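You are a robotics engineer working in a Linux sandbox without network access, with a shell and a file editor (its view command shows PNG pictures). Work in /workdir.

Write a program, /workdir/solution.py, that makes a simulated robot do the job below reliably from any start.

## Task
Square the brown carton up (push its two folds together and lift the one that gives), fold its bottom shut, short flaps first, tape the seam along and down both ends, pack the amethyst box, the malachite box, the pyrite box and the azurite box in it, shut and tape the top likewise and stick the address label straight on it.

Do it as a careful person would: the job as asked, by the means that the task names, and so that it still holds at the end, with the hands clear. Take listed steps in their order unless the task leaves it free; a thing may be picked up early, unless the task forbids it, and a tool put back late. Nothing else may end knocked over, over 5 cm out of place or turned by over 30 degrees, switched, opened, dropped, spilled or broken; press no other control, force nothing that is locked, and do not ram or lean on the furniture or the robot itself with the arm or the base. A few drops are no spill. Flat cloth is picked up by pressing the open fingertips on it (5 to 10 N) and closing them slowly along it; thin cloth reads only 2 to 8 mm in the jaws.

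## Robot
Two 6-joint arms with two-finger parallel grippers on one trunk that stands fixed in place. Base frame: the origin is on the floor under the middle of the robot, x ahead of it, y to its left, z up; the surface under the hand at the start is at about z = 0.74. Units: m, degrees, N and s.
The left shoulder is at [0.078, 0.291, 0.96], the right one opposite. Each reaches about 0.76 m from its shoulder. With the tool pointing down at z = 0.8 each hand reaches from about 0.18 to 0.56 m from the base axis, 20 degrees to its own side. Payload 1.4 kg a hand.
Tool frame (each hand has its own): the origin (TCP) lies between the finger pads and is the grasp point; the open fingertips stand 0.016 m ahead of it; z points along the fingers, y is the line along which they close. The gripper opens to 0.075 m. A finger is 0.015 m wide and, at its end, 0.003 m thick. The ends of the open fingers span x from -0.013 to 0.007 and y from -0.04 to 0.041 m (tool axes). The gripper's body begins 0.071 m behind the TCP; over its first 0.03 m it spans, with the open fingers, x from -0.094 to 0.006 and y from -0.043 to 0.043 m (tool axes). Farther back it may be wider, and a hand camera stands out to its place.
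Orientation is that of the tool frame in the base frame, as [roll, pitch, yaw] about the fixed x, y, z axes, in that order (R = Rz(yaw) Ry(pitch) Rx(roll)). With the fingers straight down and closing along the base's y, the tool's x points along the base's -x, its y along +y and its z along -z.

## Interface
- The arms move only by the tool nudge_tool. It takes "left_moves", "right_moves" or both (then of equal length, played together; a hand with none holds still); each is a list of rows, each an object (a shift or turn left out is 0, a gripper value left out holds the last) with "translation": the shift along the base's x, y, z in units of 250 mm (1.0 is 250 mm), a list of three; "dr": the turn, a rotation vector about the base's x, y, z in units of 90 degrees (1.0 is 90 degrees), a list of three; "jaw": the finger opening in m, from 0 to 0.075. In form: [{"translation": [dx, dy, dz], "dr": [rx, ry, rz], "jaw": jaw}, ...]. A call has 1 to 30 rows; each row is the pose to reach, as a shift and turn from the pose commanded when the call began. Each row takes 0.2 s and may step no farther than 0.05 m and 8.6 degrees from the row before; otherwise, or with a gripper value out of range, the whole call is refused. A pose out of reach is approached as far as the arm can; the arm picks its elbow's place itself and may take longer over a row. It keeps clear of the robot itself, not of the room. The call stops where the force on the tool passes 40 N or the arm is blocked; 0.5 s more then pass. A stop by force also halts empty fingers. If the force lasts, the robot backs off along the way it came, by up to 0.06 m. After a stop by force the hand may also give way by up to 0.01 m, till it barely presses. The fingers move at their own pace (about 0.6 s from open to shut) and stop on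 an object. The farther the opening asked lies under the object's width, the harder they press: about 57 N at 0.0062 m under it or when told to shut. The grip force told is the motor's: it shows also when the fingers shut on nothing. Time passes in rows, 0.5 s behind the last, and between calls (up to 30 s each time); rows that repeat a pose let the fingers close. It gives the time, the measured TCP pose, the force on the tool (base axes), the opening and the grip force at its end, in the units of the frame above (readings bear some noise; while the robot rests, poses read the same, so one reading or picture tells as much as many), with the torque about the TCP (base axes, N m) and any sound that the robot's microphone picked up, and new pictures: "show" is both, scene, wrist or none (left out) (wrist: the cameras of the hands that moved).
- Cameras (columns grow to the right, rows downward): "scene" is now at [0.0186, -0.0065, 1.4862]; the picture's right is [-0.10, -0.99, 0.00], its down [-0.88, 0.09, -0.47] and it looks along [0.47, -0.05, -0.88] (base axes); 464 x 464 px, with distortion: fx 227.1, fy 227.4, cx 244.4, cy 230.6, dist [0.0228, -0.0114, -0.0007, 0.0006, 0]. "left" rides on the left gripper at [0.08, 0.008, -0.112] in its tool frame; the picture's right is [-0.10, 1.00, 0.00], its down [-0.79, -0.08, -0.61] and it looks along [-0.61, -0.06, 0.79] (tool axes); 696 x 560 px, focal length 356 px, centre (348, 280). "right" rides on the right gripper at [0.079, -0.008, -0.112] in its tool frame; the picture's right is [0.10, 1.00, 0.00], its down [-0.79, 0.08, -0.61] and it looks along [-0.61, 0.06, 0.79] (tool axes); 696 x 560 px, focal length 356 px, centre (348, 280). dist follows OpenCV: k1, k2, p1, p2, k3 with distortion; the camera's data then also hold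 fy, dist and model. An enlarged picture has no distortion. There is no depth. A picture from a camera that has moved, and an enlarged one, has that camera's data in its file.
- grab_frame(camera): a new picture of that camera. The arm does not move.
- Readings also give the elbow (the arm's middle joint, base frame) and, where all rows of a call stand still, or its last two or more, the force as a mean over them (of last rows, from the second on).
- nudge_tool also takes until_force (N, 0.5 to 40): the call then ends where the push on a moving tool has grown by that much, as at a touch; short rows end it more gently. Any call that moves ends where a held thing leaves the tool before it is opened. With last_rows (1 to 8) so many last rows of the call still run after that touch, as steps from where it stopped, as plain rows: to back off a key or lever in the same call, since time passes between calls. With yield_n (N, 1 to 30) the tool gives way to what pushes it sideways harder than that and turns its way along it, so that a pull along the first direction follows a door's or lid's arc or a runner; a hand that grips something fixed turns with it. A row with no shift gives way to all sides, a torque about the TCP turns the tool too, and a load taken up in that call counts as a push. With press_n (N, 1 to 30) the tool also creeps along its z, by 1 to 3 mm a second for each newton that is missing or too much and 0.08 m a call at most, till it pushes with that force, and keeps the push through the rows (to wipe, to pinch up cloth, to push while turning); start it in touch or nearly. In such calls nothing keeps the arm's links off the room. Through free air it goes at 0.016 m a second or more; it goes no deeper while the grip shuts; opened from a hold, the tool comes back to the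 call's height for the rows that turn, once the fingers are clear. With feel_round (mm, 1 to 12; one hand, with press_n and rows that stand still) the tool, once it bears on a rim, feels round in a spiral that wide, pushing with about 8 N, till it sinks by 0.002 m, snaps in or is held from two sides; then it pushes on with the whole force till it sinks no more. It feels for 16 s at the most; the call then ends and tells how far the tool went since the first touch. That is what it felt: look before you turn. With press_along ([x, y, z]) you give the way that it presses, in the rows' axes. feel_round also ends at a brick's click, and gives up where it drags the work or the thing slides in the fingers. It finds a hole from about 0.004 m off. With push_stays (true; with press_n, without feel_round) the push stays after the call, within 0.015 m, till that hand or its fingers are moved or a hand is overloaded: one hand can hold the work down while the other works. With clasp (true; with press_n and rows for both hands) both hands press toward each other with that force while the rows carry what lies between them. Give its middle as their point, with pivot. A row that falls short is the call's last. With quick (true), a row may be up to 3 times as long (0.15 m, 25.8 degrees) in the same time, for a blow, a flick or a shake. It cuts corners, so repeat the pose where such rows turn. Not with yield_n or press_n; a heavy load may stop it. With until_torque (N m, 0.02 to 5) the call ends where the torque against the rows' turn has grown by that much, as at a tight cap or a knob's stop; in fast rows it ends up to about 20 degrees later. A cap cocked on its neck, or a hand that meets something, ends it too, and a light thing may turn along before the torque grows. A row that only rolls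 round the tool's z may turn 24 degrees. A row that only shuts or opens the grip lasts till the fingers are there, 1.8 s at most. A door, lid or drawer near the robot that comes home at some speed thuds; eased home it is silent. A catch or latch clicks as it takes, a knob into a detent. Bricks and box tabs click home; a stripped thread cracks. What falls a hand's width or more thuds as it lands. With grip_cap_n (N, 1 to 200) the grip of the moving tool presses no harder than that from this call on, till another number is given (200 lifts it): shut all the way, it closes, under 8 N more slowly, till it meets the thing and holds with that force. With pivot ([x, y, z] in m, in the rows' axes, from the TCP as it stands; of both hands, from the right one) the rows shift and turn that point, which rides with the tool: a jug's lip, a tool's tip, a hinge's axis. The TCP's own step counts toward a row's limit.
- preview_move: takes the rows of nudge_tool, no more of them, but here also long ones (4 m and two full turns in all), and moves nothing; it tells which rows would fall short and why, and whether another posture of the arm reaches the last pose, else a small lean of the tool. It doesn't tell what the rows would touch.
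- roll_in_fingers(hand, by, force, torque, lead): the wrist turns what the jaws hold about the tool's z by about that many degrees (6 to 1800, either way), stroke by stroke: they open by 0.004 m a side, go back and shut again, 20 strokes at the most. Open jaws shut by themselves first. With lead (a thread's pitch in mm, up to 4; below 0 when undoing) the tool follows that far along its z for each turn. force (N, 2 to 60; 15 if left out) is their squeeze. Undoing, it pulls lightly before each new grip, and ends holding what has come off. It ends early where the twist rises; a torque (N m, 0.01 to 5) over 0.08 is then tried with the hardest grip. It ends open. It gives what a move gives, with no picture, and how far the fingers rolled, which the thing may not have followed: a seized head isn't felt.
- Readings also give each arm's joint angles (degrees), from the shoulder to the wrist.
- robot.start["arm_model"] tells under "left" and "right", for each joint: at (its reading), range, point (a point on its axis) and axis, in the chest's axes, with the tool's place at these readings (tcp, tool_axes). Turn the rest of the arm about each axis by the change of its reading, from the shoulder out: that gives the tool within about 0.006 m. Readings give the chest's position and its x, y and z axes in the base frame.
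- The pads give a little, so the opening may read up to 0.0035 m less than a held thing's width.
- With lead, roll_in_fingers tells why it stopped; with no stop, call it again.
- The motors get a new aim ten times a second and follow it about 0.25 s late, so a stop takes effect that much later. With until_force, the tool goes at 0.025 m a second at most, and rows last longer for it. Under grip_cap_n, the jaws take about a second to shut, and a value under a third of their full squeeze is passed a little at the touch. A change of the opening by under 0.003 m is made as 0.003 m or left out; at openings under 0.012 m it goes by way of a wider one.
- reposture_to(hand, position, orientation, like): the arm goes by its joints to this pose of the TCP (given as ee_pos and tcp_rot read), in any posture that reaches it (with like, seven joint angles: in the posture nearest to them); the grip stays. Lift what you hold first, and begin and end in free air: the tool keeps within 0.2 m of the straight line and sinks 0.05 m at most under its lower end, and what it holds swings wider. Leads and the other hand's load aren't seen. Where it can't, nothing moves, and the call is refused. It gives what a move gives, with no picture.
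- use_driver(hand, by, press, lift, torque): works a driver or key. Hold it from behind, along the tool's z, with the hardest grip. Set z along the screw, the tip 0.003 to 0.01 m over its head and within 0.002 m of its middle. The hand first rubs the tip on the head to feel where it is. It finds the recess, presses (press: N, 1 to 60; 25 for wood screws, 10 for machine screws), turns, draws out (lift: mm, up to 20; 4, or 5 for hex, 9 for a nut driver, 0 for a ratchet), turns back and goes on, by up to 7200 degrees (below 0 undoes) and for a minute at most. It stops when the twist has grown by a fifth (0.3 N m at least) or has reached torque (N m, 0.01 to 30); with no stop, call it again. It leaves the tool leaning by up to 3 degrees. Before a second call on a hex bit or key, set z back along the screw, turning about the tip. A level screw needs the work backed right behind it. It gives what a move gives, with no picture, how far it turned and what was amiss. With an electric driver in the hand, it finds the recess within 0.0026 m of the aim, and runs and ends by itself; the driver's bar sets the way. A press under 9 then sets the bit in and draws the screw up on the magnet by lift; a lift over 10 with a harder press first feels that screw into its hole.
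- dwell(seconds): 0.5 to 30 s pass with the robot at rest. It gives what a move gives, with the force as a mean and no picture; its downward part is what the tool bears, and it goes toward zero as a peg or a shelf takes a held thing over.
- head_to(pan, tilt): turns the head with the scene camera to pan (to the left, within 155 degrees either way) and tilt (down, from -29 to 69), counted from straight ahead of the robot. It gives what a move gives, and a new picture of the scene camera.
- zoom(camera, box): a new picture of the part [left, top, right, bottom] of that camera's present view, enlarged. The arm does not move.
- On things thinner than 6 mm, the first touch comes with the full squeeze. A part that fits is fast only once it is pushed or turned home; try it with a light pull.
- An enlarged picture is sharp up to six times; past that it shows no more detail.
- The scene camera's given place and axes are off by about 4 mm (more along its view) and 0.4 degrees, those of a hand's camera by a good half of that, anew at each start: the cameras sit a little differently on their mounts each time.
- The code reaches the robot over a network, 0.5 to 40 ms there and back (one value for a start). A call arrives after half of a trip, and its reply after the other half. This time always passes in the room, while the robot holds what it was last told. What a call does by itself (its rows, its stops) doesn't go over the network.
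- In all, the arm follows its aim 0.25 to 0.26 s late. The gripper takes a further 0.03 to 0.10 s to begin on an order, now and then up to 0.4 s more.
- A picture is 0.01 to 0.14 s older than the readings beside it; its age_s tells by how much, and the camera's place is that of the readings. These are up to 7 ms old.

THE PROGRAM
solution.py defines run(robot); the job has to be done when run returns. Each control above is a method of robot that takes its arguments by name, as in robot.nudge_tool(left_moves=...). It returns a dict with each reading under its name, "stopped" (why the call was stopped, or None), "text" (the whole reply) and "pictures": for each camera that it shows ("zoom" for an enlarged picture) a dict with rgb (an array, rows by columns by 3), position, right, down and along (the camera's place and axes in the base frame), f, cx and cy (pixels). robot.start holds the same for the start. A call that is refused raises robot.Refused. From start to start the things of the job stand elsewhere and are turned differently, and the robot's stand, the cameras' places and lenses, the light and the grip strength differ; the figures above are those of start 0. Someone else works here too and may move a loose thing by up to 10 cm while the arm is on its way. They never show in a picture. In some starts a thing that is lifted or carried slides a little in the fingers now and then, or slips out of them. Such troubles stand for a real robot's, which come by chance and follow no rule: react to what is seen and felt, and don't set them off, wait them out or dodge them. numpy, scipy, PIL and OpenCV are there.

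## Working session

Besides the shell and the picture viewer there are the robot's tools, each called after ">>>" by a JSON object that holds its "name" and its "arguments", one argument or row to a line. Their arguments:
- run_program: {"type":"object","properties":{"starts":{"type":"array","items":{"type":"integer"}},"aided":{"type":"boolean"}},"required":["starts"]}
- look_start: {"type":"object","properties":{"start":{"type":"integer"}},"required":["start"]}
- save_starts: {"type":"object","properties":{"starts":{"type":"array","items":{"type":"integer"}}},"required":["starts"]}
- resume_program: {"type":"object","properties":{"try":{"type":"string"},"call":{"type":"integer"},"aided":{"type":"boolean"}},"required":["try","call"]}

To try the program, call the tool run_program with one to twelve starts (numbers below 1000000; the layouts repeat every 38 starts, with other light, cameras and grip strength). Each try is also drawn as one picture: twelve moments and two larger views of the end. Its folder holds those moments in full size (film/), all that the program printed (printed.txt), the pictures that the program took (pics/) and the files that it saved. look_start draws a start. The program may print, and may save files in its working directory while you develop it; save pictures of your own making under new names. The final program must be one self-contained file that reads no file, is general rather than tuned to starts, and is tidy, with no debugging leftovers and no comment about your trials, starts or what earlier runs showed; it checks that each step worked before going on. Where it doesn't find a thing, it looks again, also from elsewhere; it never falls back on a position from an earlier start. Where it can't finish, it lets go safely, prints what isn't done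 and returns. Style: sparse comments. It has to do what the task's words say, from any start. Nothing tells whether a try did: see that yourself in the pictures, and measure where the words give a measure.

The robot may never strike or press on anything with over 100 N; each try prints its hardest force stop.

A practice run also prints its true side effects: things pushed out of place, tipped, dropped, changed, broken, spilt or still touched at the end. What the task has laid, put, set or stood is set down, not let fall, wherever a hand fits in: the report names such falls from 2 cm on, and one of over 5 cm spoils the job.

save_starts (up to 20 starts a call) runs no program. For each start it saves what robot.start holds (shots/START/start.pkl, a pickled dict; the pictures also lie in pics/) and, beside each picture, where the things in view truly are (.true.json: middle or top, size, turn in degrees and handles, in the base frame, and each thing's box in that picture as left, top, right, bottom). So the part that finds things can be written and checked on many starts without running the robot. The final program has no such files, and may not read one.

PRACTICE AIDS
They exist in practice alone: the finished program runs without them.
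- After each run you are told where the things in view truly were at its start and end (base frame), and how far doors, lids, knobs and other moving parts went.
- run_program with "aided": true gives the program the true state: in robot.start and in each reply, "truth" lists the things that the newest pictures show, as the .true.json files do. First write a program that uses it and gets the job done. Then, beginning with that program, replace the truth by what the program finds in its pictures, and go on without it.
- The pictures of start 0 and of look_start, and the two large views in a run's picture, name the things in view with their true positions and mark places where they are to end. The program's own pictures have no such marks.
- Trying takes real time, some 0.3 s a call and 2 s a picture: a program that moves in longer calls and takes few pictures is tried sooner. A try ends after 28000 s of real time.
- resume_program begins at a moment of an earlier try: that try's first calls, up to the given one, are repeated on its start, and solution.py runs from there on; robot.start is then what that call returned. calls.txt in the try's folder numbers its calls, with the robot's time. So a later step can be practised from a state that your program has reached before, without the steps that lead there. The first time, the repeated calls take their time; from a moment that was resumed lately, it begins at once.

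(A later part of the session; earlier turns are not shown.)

View /tmp/m.png

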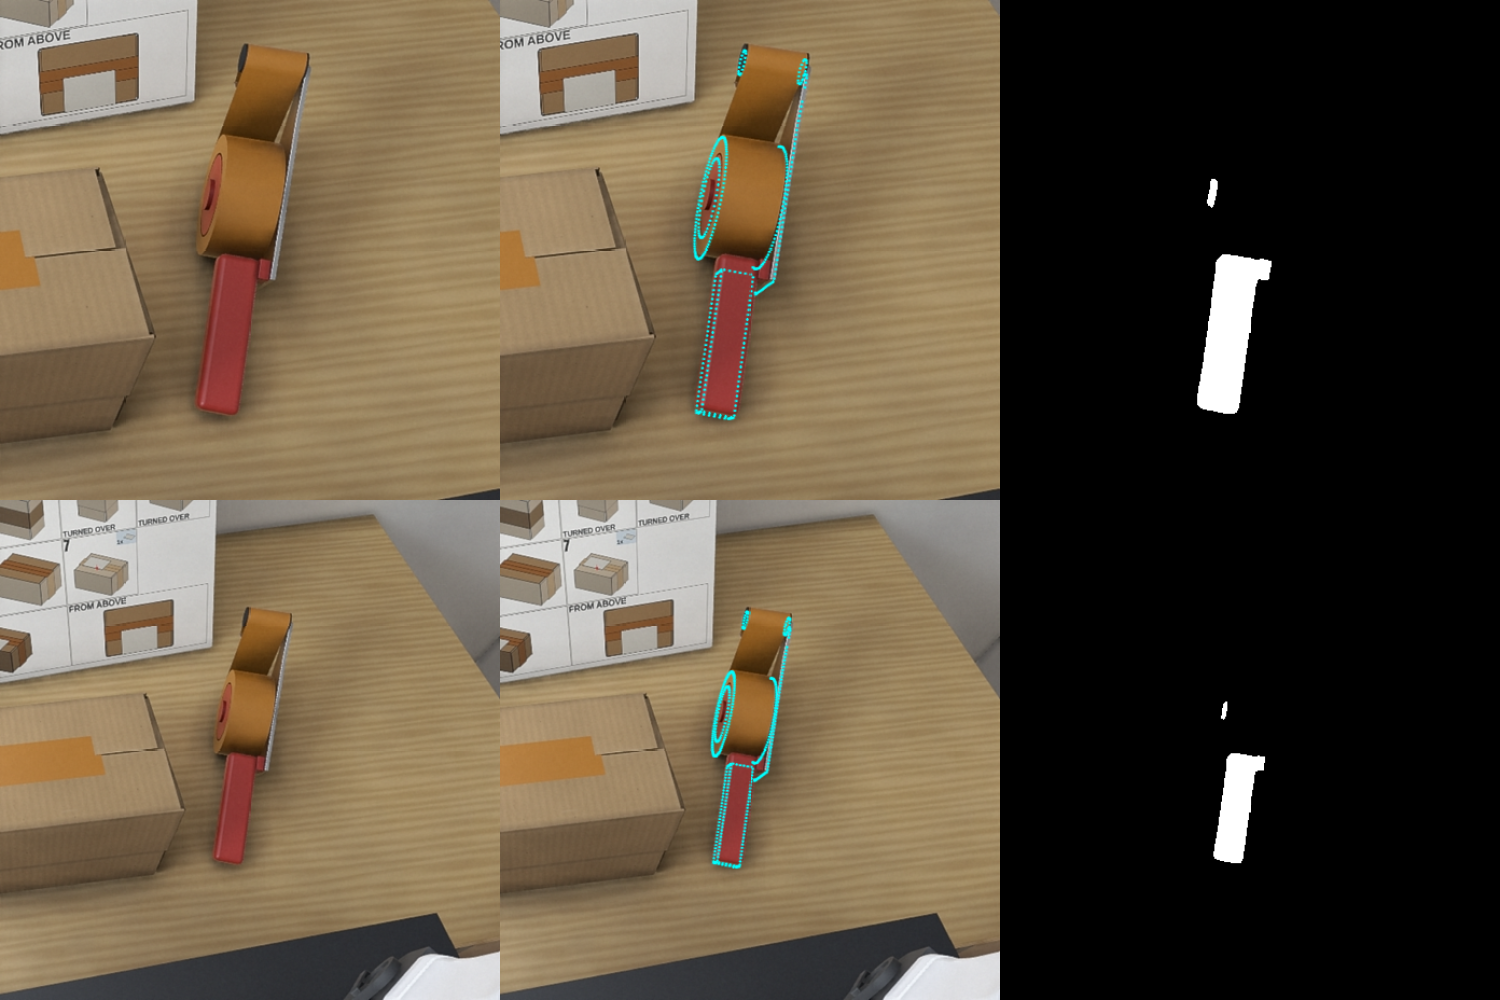

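```bash
cd /workdir && wc -l src/*.py && cat src/i_tape.py
```

```text
   147 src/a_kin.py
    63 src/a_shape.py
   177 src/b_bot.py
   188 src/c_things.py
   358 src/d_eye.py
   203 src/e_job.py
   400 src/f_open.py
   111 src/g_flaps.py
   236 src/h_boxes.py
   309 src/i_tape.py
   154 src/j_label.py
    84 src/z_run.py
   104 src/zz_dev.py
  2534 total


# -------------------------------------------------------------------- tape

GUN_WEIGHT, GUN_BALANCE = UP * 4.5, vec(0.02, -0.005, -0.003)
GUN_BALLS = np.array([(*(ROLL + heading(a) * 0.028), 0.028) for a in range(0, 360, 60)]
                     + [(0.105, -0.025, 0, 0.028), (0.135, -0.04, 0, 0.028), (0.14, -0.005, 0, 0.028)]
                     + [(x, -0.017, 0, 0.015) for x in (-0.14, -0.11)])


@dataclass(frozen=True, eq=False)
class GunGrip:
    """Where the right hand holds the handle, and its axes, in those of the gun."""
    at: np.ndarray
    axes: np.ndarray

    def pose(self, bot, origin, G, jaw=None, push=None):
        """Without a push the table bears the gun."""
        P, R = origin + G @ self.at, G @ self.axes
        if push is None:
            return {'right': bot.pose('right', P, R, jaw, np.zeros(3))}
        torque = np.cross(G @ (ROLLER - self.at), push) + np.cross(G @ (GUN_BALANCE - self.at), GUN_WEIGHT)
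        return {'right': bot.pose('right', P, R, jaw, np.zeros(3), push + GUN_WEIGHT, torque)}

    def over(self, bot, gun, off=0.0, jaw=None, held=False):
        """Off a gun that lies there, on the hand's side of it; or holding it so high over that place."""
        way = UP if held else gun.axes[:, 2] * -np.sign(self.axes[2, 2])
        return self.pose(bot, gun.at() + way * off, gun.axes, jaw, np.zeros(3) if held else None)

    def reach(self, bot, gun):
        return least_room(self.over(bot, gun), self.over(bot, gun, 0.06), self.over(bot, gun, 0.05, held=True))

    def margin(self, job, gun):
        blocks = [TABLE_TOP, *gun.blocks()[1:], *job.blocks(job.gun)]
        return min(self.reach(job.bot, gun), 10, 1000 * gap(*job.bot.sweep(self.over(job.bot, gun, jaw=0.05)), blocks) + 12)

    def in_hand(self, point):
        return (point - self.at) @ self.axes


# The wrist can bring the gun to the carton only with the working grip, and it takes that only on a gun that points well to the left.
CARRYING = {lie: [GunGrip(vec(along, -0.017, 0), rot(EX, LIES[lie][0]) @ down(0, lean, side) @ rot(UP, turn))
                  for side in sides for along in (-0.07, -0.09) for turn in (0, 180) for lean in (20, 8, 32, -4, 44, -16, -28)]
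            for lie, sides in (('flat', (0, 15, -15)), ('flipped', (0,)))}
WORKING = GunGrip(vec(-0.055, -0.017, 0), down(0, 12) @ rot(UP, 180))


def take_gun(job, grip):
    bot = job.bot
    job.travel(grip.over(bot, job.gun, 0.06, 0.06))
    bot.settle('right')
    seen, score = fit(job.look_from('right'), job.gun, 0.022, 10, 0.012)
    print('   gun', round(score, 2), mm(seen.centre - job.gun.centre), round(seen.yaw - job.gun.yaw))
    if score < 0.4:
        raise Trouble('the tape gun is not where it was')
    bot.go(grip.over(bot, seen, 0.025))
    bot.settle('right')
    bot.go(grip.over(bot, seen), step=0.012)
    if abs(bot.grip('right', 0, rows=6, grip_cap_n=200) - 0.021) > 0.005:
        bot.grip('right', 0.06)
        raise Trouble('the tape gun is not in the fingers')
    job.gun, job.gun_grip, job.gun_from = None, grip, job.gun
    bot.load['right'] = (np.column_stack([grip.in_hand(GUN_BALLS[:, :3]), GUN_BALLS[:, 3]]),)
    bot.go(grip.over(bot, seen, 0.005, held=True), grip.over(bot, seen, 0.03, held=True), step=0.015)


def carry_gun(job, origin, G):
    """Keeps it close over the table where that way is free, so that it can't fall far."""
    bot, grip, radii = job.bot, job.gun_grip, GUN_BALLS[:, 3]
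    way, goal = [], grip.pose(bot, origin, G, push=np.zeros(3))
    for i, (p, R) in enumerate(joint_path('right', bot.read('right'), grip.pose(bot, origin, G)['right'], 10)[:-1]):
        axes = R @ grip.axes.T
        middle = p - bot.offset['right'] - axes @ grip.at
        balls = GUN_BALLS[:, :3] @ axes.T
        middle -= UP * min((middle[2] + balls[:, 2] - radii).min() - TABLE - 0.032, 0.05 * (i + 1))
        middle -= EY * np.clip(0.03 - gap(middle + balls, radii, job.carton.blocks()), 0, 0.04)
        way.append(grip.pose(bot, middle, axes, push=np.zeros(3)))
    print('   carry', round(least_room(*way)), round(1000 * gap(*bot.sweep(*way), job.blocks())))
    if least_room(*way) > 3 and gap(*bot.sweep(*way), job.blocks()) > 0.005:
        bot.go(*way, goal, step=0.03)
    else:
        job.travel(goal, pace=0.03)


def put_gun(job, there):
    bot, grip = job.bot, job.gun_grip
    carry_gun(job, there.at(up=0.03), there.axes)
    bot.go(grip.over(bot, there, 0.002, held=True), grip.over(bot, there), step=0.008)
    bot.load['right'] = ()
    job.gun, job.gun_grip = there, None
    bot.grip('right', 0.06 if there.lie == 'flat' else 0.04)
    bot.go(grip.over(bot, there, 0.06), step=0.02)


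def see_gun(job):
    job.park('right')
    job.gun = job.find('tape gun', find_gun, job.gun, 0.45)


def room_round(job, gun):
    """How far a gun that lay so would keep from the other things and from the table's edge."""
    middles = gun.at(GUN_BALLS[:, :3])
    return min(gap(middles, GUN_BALLS[:, 3], job.blocks(job.gun)), gun.at(ROLL)[0] - job.table_from - 0.04, 0.58 - middles[:9, 0].max())


def shove_gun(job, start, end, force):
    """Closed fingertips come down at the start, and go to the end with this force."""
    bot, blocks = job.bot, job.blocks() + [TABLE_TOP]

    def at(R, P, push=None):
        return {'right': bot.pose('right', P, R, 0, force=push)}

    def merit(R):
        return min(least_room(at(R, start + UP * 0.04), at(R, start), at(R, end, force), at(R, end + UP * 0.04)),
                   1000 * gap(*bot.sweep(at(R, start + UP * 0.02)), blocks), 12) - 6 * R[2, 2]
    R = max((down(*a) for a in itertools.product(range(-120, 61, 30), (-20, 0, 15, 30, 45), (0, 20, -20))), key=merit)
    job.travel(at(R, start + UP * 0.04))
    bot.settle('right')
    bot.go(at(R, start), at(R, start, UP * force[2]), at(R, start, force), at(R, end, force), at(R, end), step=0.008)
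    bot.go(at(R, end + UP * 0.04))


def right_gun(job):
    """Brings a fallen gun within reach and on to its plate: a flipped one is stood on edge, one on edge is pushed over."""
    def best_margin(gun, count=None):
        return max(grip.margin(job, gun) for grip in CARRYING[gun.lie][:count])
    for _ in range(7):
        gun = job.gun
        print('   lies', gun.lie, mm(gun.centre[:2]), round(gun.yaw), tgun(job.bot))
        if gun.lie not in CARRYING:
            way = -gun.axes[:, 2]
            fallen = {s: room_round(job, Gun(gun.centre + way * s * 0.075, gun.yaw, lie)) for s, lie in ((1, 'flat'), (-1, 'flipped'))}
            way = way if fallen[1] > min(fallen[-1], -0.02) else -way
            shove_gun(job, gun.at(ROLL, 0.04) - way * 0.06, gun.at(ROLL, 0.04) + way * 0.04, way)
        elif best_margin(gun) <= 2:
            shift = max((heading(a) * d for a in range(0, 360, 45) for d in (0.06, 0.12)), key=lambda shift: min(
                best_margin(replace(gun, centre=gun.centre + shift), 28), 1000 * room_round(job, replace(gun, centre=gun.centre + shift))))
            shove_gun(job, gun.at(ROLL, 0.031), gun.at(ROLL, 0.031) + shift, unit(shift) * 7 - UP * 10)
        elif gun.lie == 'flipped':
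            stand_on_edge(job)
        else:
            return
        see_gun(job)
    raise Trouble('the tape gun cannot be set right')


def stand_on_edge(job):
    def room_at(gun):
        return min(room_round(job, gun), room_round(job, Gun(gun.centre + gun.right * 0.075, gun.yaw)), 0.03)
    places = [Gun(vec(x, y, 0), yaw, 'leaning') for x in (0.42, 0.47, 0.52) for y in (-0.38, -0.44, -0.5) for yaw in range(-150, 1, 25)]
    places = sorted(places, key=lambda gun: -room_at(gun))[:20]
    grips = sorted(((grip.margin(job, job.gun), grip) for grip in CARRYING['flipped']), key=lambda rated: -rated[0])[:16]
    _, grip, there = max(((min(margin, grip.margin(job, gun)) + 200 * room_at(gun), grip, gun) for margin, grip in grips for gun in places),
                         key=lambda plan: plan[0])
    print('   edge', round(_, 1), mm(there.centre[:2]), there.yaw, mm(grip.at), np.round(grip.axes[:, 2], 2))
    take_gun(job, grip)
    put_gun(job, there)


def move_gun(job, there):
    """Where no grip serves both places, it turns the gun as far as one can and takes it anew."""
    for _ in range(4):
        right_gun(job)
        stops = [replace(there, yaw=there.yaw + part * wrap(job.gun.yaw - there.yaw)) for part in (0, 0.3, 0.5, 0.7, 0.9)]
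        grips = [(grip.margin(job, job.gun), grip) for grip in CARRYING['flat']]
        for stop in stops:
            margin, grip = max(((min(margin, grip.margin(job, stop)), grip) for margin, grip in grips), key=lambda rated: rated[0])
            if margin > 2:
                break
        else:
            raise Trouble('the tape gun is out of reach')
        take_gun(job, grip)
        put_gun(job, stop)
        if stop is stops[0]:
            return
    raise Trouble('the tape gun cannot be brought round')


def gun_stand(job):
    """Where the gun lies between its uses."""
    def cost(gun):
        return (max(0, 12 - WORKING.reach(job.bot, gun)) + max(0, 12 - CARRYING['flat'][0].reach(job.bot, gun)) + 0.02 * gun.yaw
                + 200 * max(0, 0.26 - distance(job.spot, gun)) + 300 * max(0, job.table_from + 0.08 - gun.centre[0])
                + 300 * max(0, 0.07 - min(distance(gun.place(part), job.carton) for part in (ROLL, ROLLER)))
                + 10 * apart(gun.centre, job.gun_home.centre))
    return min((Gun(vec(x, y, 0), yaw) for x in np.arange(0.38, 0.57, 0.03) for y in np.arange(-0.53, -0.35, 0.03)
                for yaw in (42, 50, 60)), key=cost)


def head_down(carton, right, up):
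    """The gun's middle and axes with its roller at this place in the plane of the seam."""
    G = rot(carton.ahead, 5) @ np.column_stack([-UP, carton.right, -carton.ahead])
    return carton.at(right, 0, up) - G @ ROLLER, G


def rolling(bot, carton, right, up, push=np.zeros(3), off=np.zeros(3)):
    origin, G = head_down(carton, right, up)
    return WORKING.pose(bot, origin + off, G, push=push)


def holding(bot, carton, up, jaw, force):
    """The left hand with a finger on each long flap."""
    return {'left': bot.pose('left', carton.at(-0.01, 0, up), down(carton.yaw - 90, 40), jaw, vec(-0.003, 0, 0.015), force)}


def find_bias(job, pic, end, seen):
    """What the roller is off its reading: a light touch on the seam tells its height, and the picture the rest."""
    bot, heights = job.bot, []
    for up in np.arange(0.05, -0.03, -0.007):
        bot.go(rolling(bot, job.carton, 0.05, up, off=end - seen))
        heights.append(bot.point('right', WORKING.in_hand(ROLLER))[2])
        if len(heights) > 3 and heights[-3] - heights[-1] < 0.004:
            bot.go(rolling(bot, job.carton, 0.055, up + 0.04, off=end - seen))
            print('   touch', mm(np.array(heights) - job.carton.hinge))
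            return end - pic.point(pic.pixel(seen), end[2] - heights[-1] + job.carton.hinge + CARD + ROLLER_RADIUS)
    raise Trouble('the roller does not meet the carton')


def stroke(job):
    """Rolls out to the right end, then up its wall and along the seam past the middle."""
    bot = job.bot
    wall, top = LENGTH / 2 + 0.0025 + ROLLER_RADIUS, CARD + ROLLER_RADIUS
    carry_gun(job, *head_down(job.carton, 0.2, TABLE + 0.055 - job.carton.hinge))
    job.see_carton()
    job.travel(holding(bot, job.carton, 0.08, 0.075, np.zeros(3)))
    bot.settle('left')
    bot.go(*[holding(bot, job.carton, up, jaw, -UP * force) for up, jaw, force in
             ((0.04, 0.075, 0), (0.034, 0.062, 6), (0.024, 0.048, 11), (0.012, 0.038, 13), (0.002, 0.036, 17))], step=0.008, hold=1)
    job.see_carton(flaps=SHUT)
    carton, lag = job.carton, np.zeros(3)
    bot.go(rolling(bot, carton, 0.17, -0.03))
    end = bot.point('right', WORKING.in_hand(ROLLER + UP * 0.025))
    pic = job.look(end, 0.2)
    seen = find_roller(pic, end)
    if seen is None:
        raise Trouble('the roller of the tape gun is not to be seen')
    bot.go(rolling(bot, carton, 0.16, 0.055))
    bias = find_bias(job, pic, end, seen)
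    print('   roller', mm(end - seen), mm(bias))

    def miss(right, up):
        return carton.at(right, 0, up) + bias - bot.point('right', WORKING.in_hand(ROLLER))

    def gun(right, up, inward=0.0, downward=0.0):
        return rolling(bot, carton, right, up, -carton.right * inward - UP * downward, bias + lag)

    def both(right, up, inward=0.0, downward=0.0):
        return {**gun(right, up, inward, downward), **holding(bot, carton, 0.002, 0.036, carton.right * inward - UP * 17)}

    def bring(right, up):
        for _ in range(3):
            bot.go(both(right, up), step=0.015)
            if np.linalg.norm(miss(right, up)) < 0.005:
                break
            lag[:] = np.clip(lag + miss(right, up), -0.03, 0.03)
        if np.linalg.norm(miss(right, up)) > 0.018:
            raise Trouble('the tape gun is held up')
        lag[:] = carton.ahead * (lag @ carton.ahead)

    def set_on(right):
        bring(right, top + 0.014)
        bot.go(both(right, top), both(right, top, 0, 7), step=0.008, hold=1)
    set_on(0.07)
    bot.go(both(0.112, top, 0, 7), both(wall + 0.012, 0, 0, 2), step=0.006)
    bring(wall + 0.015, -0.046)
    bot.go(both(wall, -0.046), both(wall, -0.046, 6.5), step=0.008, hold=1)
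    bot.go(both(wall, -0.002, 6.5), step=0.005, hold=1)
    bot.go(both(wall + 0.004, 0), both(wall, top + 0.024), step=0.01)
    set_on(0.08)
    bot.go(both(0.03, top, 1, 7.5), step=0.006)
    bot.go(holding(bot, carton, 0.004, 0.036, -UP * 8), holding(bot, carton, 0.01, 0.036, np.zeros(3)),
           holding(bot, carton, 0.04, 0.036, np.zeros(3)), step=0.015)
    job.park('left')
    bot.go(gun(-0.045, top, 0, 7.5), step=0.006)
    bot.go(gun(-0.04, top), gun(-0.02, top + 0.04), step=0.012)
    bot.go(gun(0.2, 0.06))


def end_is_taped(job):
    bot, carton = job.bot, job.carton
    job.travel({'right': bot.pose('right', carton.at(0.115, 0, 0.045), down(carton.yaw + 90, 25), 0.075)})
    bot.settle('right')
    close = job.look_from('right')
    job.park()
    pic = job.see_carton()
    return wall_is_taped(close, job.carton) and seam_is_taped(pic, job.carton, np.arange(-0.01, 0.096, 0.015))


def tape_end(job):
    stand = gun_stand(job)
    if job.gun.lie != 'flat' or job.gun.differs(stand, 0.04, 20) or WORKING.reach(job.bot, job.gun) < 3:
        move_gun(job, stand)
    straighten(job)
    job.park('left')
    take_gun(job, WORKING)
    stroke(job)
    put_gun(job, stand)
    if not end_is_taped(job):
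        raise Trouble('the tape did not take')


def return_gun(job):
    def is_back(shift, turn):
        see_gun(job)
        return job.gun.lie == 'flat' and not job.gun.differs(job.gun_home, shift, turn)
    if not is_back(0.02, 10):
        move_gun(job, job.gun_home)
        if not is_back(0.03, 18):
            raise Trouble('the tape gun is not back in its place')
```

```bash
cd /workdir && cat src/c_things.py && cat /tmp/g3.py
```

```text
# ------------------------------------------------------------------ things

LENGTH, WIDTH, WALL, FLAP, CARD = 0.213, 0.143, 0.096, 0.07, 0.004
BOX = vec(0.062, 0.046, 0.034)
LABEL, LABEL_Z = vec(0.114, 0.076, 0.001), 0.815
ROLL, ROLLER, HANDLE = vec(0.037, 0.0075, 0), vec(0.142, -0.051, 0), vec(-0.093, -0.017, 0)
ROLLER_RADIUS = 0.0115
PLATE = [vec(x, y, -0.028) for x, y in ((-0.039, 0.022), (0.064, 0.024), (0.143, -0.046), (0.137, -0.056), (0.094, -0.046), (-0.037, -0.036))]
# How the tape gun can lie: its roll, its pitch and the height of its middle. It leans only while a hand holds it.
LIES = {'flat': (0, 0, 0.769), 'flipped': (180, 4.5, 0.767), 'roller up': (-90, 20.7, 0.789), 'roller down': (90, 6.7, 0.786),
        'leaning': (-103, 20.7, 0.794)}
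NEAR, RIGHT, FAR, LEFT = range(4)
UNFOLDED, TUCKED, AJAR, SHUT = (0, 0, 0, 0), (0, 98, 0, 98), (45, 98, 45, 98), (90, 90, 90, 90)


@dataclass(frozen=True, eq=False)
class Thing:
    """Something that lies on the table; parts() are cuboids about its middle, x along its yaw."""
    centre: np.ndarray
    yaw: float

    @property
    def ahead(self):
        return heading(self.yaw)

    @property
    def right(self):
        return heading(self.yaw - 90)

    def place(self, local):
        return self.centre + np.asarray(local) @ rot(UP, self.yaw).T

    def blocks(self):
        return [(self.place(c), half, rot(UP, self.yaw) @ R) for c, half, R in self.bulk()]

    def bulk(self):
        return self.parts()

    def marks(self):
        return []

    def solids(self):
        return self.parts()

    def differs(self, other, shift, turn):
        return apart(self.centre, other.centre) > shift or abs(wrap(self.yaw - other.yaw)) > turn


def polygon(corners):
    return list(zip(corners, corners[1:] + corners[:1]))


def rectangle(x, y, z):
    return polygon([vec(x, y, z), vec(-x, y, z), vec(-x, -y, z), vec(x, -y, z)])


def circle(centre, radius):
    return polygon([centre + heading(a) * radius for a in range(0, 360, 15)])


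class Box(Thing):
    def parts(self):
        return [block(UP * (TABLE + BOX[2] / 2), BOX, 0)]

    def marks(self):
        return rectangle(0.026, 0.0145, TABLE + BOX[2])


class Label(Thing):
    """The label on its feeder; it overhangs at its back end."""

    def parts(self):
        return [block(UP * LABEL_Z, LABEL, 0)]

    def bulk(self):
        return self.parts() + [block((0.026, 0, TABLE + 0.0375), (0.118, 0.12, 0.075), 0)]


@dataclass(frozen=True, eq=False)
class Gun(Thing):
    """The tape gun. In its own axes x leads from the handle to the roller, and z away from its steel plate."""
    lie: str = 'flat'

    @property
    def tilt(self):
        return rot(EY, -LIES[self.lie][1]) @ rot(EX, LIES[self.lie][0])

    @property
    def axes(self):
        return rot(UP, self.yaw) @ self.tilt

    def local(self, point):
        return point @ self.tilt.T + UP * LIES[self.lie][2]

    def at(self, point=np.zeros(3), up=0.0):
        return self.place(self.local(point)) + UP * up

    def tilted(self, *blocks):
        return [(self.local(centre), half, self.tilt @ R) for centre, half, R in blocks]

    def parts(self):
        return self.tilted(block(HANDLE, (0.12, 0.022, 0.026), 0))

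    def marks(self):
        lines = circle(ROLL + UP * 0.025, 0.055) + circle(ROLL + UP * 0.026, 0.036)
        if self.lie != 'flat':
            lines += circle(ROLL - UP * 0.025, 0.055) + polygon(PLATE)
            lines += [(ROLLER + heading(a) * ROLLER_RADIUS + UP * z, ROLLER + heading(a + 60) * ROLLER_RADIUS + UP * z)
                      for a in range(0, 360, 60) for z in (-0.025, 0.025)]
        return [(self.local(p), self.local(q)) for p, q in lines]

    def solids(self):
        roll = [block(ROLL, (0.1, 0.042, 0.049), a) for a in (0, 45, 90, 135)]
        plate = block((0.015, -0.008, -0.027), (0.1, 0.056, 0.002), 0), block((0.09, -0.02, -0.027), (0.1, 0.022, 0.002), -36)
        return self.parts() + (self.tilted(*roll, *plate) if self.lie != 'flat' else [])

    def bulk(self):
        roll = [block(ROLL, (0.112, 0.047, 0.058), a) for a in (0, 45, 90, 135)]
        return self.parts() + self.tilted(*roll, block((0.125, -0.025, 0), (0.08, 0.08, 0.058), 0))


@dataclass(frozen=True, eq=False)
class Carton(Thing):
    """Flat or lying, its open ends point along its yaw; standing, its long walls face that way.

    turned: its bottom is the far or lower end. skew: how far it is out of square. flaps: the angles of the upper ones.
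    """
    stance: str = 'flat'
    turned: bool = False
    skew: float = 0.0
    flaps: tuple = UNFOLDED

    @property
    def hinge(self):
        return {'bottom up': 0.907, 'upright': 0.839}[self.stance]

    @property
    def is_open(self):
        return self.stance == 'upright' and self.flaps == UNFOLDED

    @property
    def middle(self):
        return level(self.centre, TABLE + (CARD + WIDTH * cos(self.skew)) / 2 if self.stance == 'lying' else self.hinge - 0.0485)

    def at(self, right=0.0, ahead=0.0, up=0.0):
        """A point counted from the middle between the hinges of the upper long flaps."""
        return self.place((ahead, -right, self.hinge + up))

    def parts(self):
        if self.stance == 'flat':
            return [block(UP * (TABLE + 0.0055), (WALL + 2 * FLAP, 0.353, 0.011), 0)]
        axis, across = (EX, -UP) if self.stance == 'lying' else (UP, EX)
        across = (across * cos(self.skew) + EY * sin(self.skew)) * WIDTH / 2
        corners = [UP * self.middle[2] + across * a + EY * b * LENGTH / 2 for a, b in ((-1, 1), (-1, -1), (1, -1), (1, 1))]
        return tube(corners, axis, self.flaps, SHUT if self.stance == 'upright' else UNFOLDED)

    def marks(self):
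        if self.stance != 'flat':
            return []
        y, z = -0.035 if self.turned else 0.035, TABLE + 0.011
        return [(vec(x * 0.05, y + d, z), vec(x * 0.114, y + d, z)) for x in (1, -1) for d in (0.003, -0.003)]

    def bulk(self):
        corners = np.array([c + R @ (half * s) for c, half, R in self.parts() for s in CORNERS])
        low, high = corners.min(axis=0), corners.max(axis=0)
        return [block((low + high) / 2, high - low, 0)]


CORNERS = np.array(list(itertools.product((1.0, -1.0), repeat=3)))


def tube(corners, axis, upper, lower):
    """The four walls between these corners, each followed by its two flaps at the given angles."""
    parts = []
    for k in range(4):
        p, q = corners[k], corners[(k + 1) % 4]
        along, middle, half = unit(q - p), (p + q) / 2, np.linalg.norm(q - p) / 2
        inward = np.cross(axis, along)
        inward = inward * np.sign(inward @ (np.mean(corners, axis=0) - middle))
        reach = 0.0485 if k % 2 == 0 else 0.0445
        parts.append((middle, vec(half, CARD / 2, WALL / 2), np.column_stack([along, inward, axis])))
        for out, angle in ((axis, upper[k]), (-axis, lower[k])):
            way = out * cos(angle) + inward * sin(angle)
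            parts.append((middle + out * reach + way * FLAP / 2, vec(half - 0.003, CARD / 2, FLAP / 2),
                          np.column_stack([along, np.cross(way, along), way])))
    return parts
import sys; sys.argv=sys.argv[:1]
exec(open('/workdir/tools/show.py').read())
_bf=best_fit
def best_fit(tries,least):
    if least<0.4: print('    ',[(g.lie,round(g.yaw),np.round(g.centre[:2],3),round(float(s),2)) for g,s in sorted(tries,key=lambda t:-t[1])[:4]])
    return _bf(tries,least)
ims=[]
for d in looks('101_start6','see_gun')[:2]:
    pic=d['pic']; g=find_gun([pic]); t=next(t for t in d['now']['truth'] if 'gun' in t['name']); tg=Gun(level(vec(*t['centre'])+vec(-0.002,-0.009,0)),t['yaw'],'roller up')
    print(d['f'],fit(pic,tg,0.005,3))
    ims+=[draw(pic,[g],1,0.004),draw(pic,[tg],1,0.004),np.dstack([pic.mask('red')*255]*3).astype('u1')]
sheet(ims,3,500)
```

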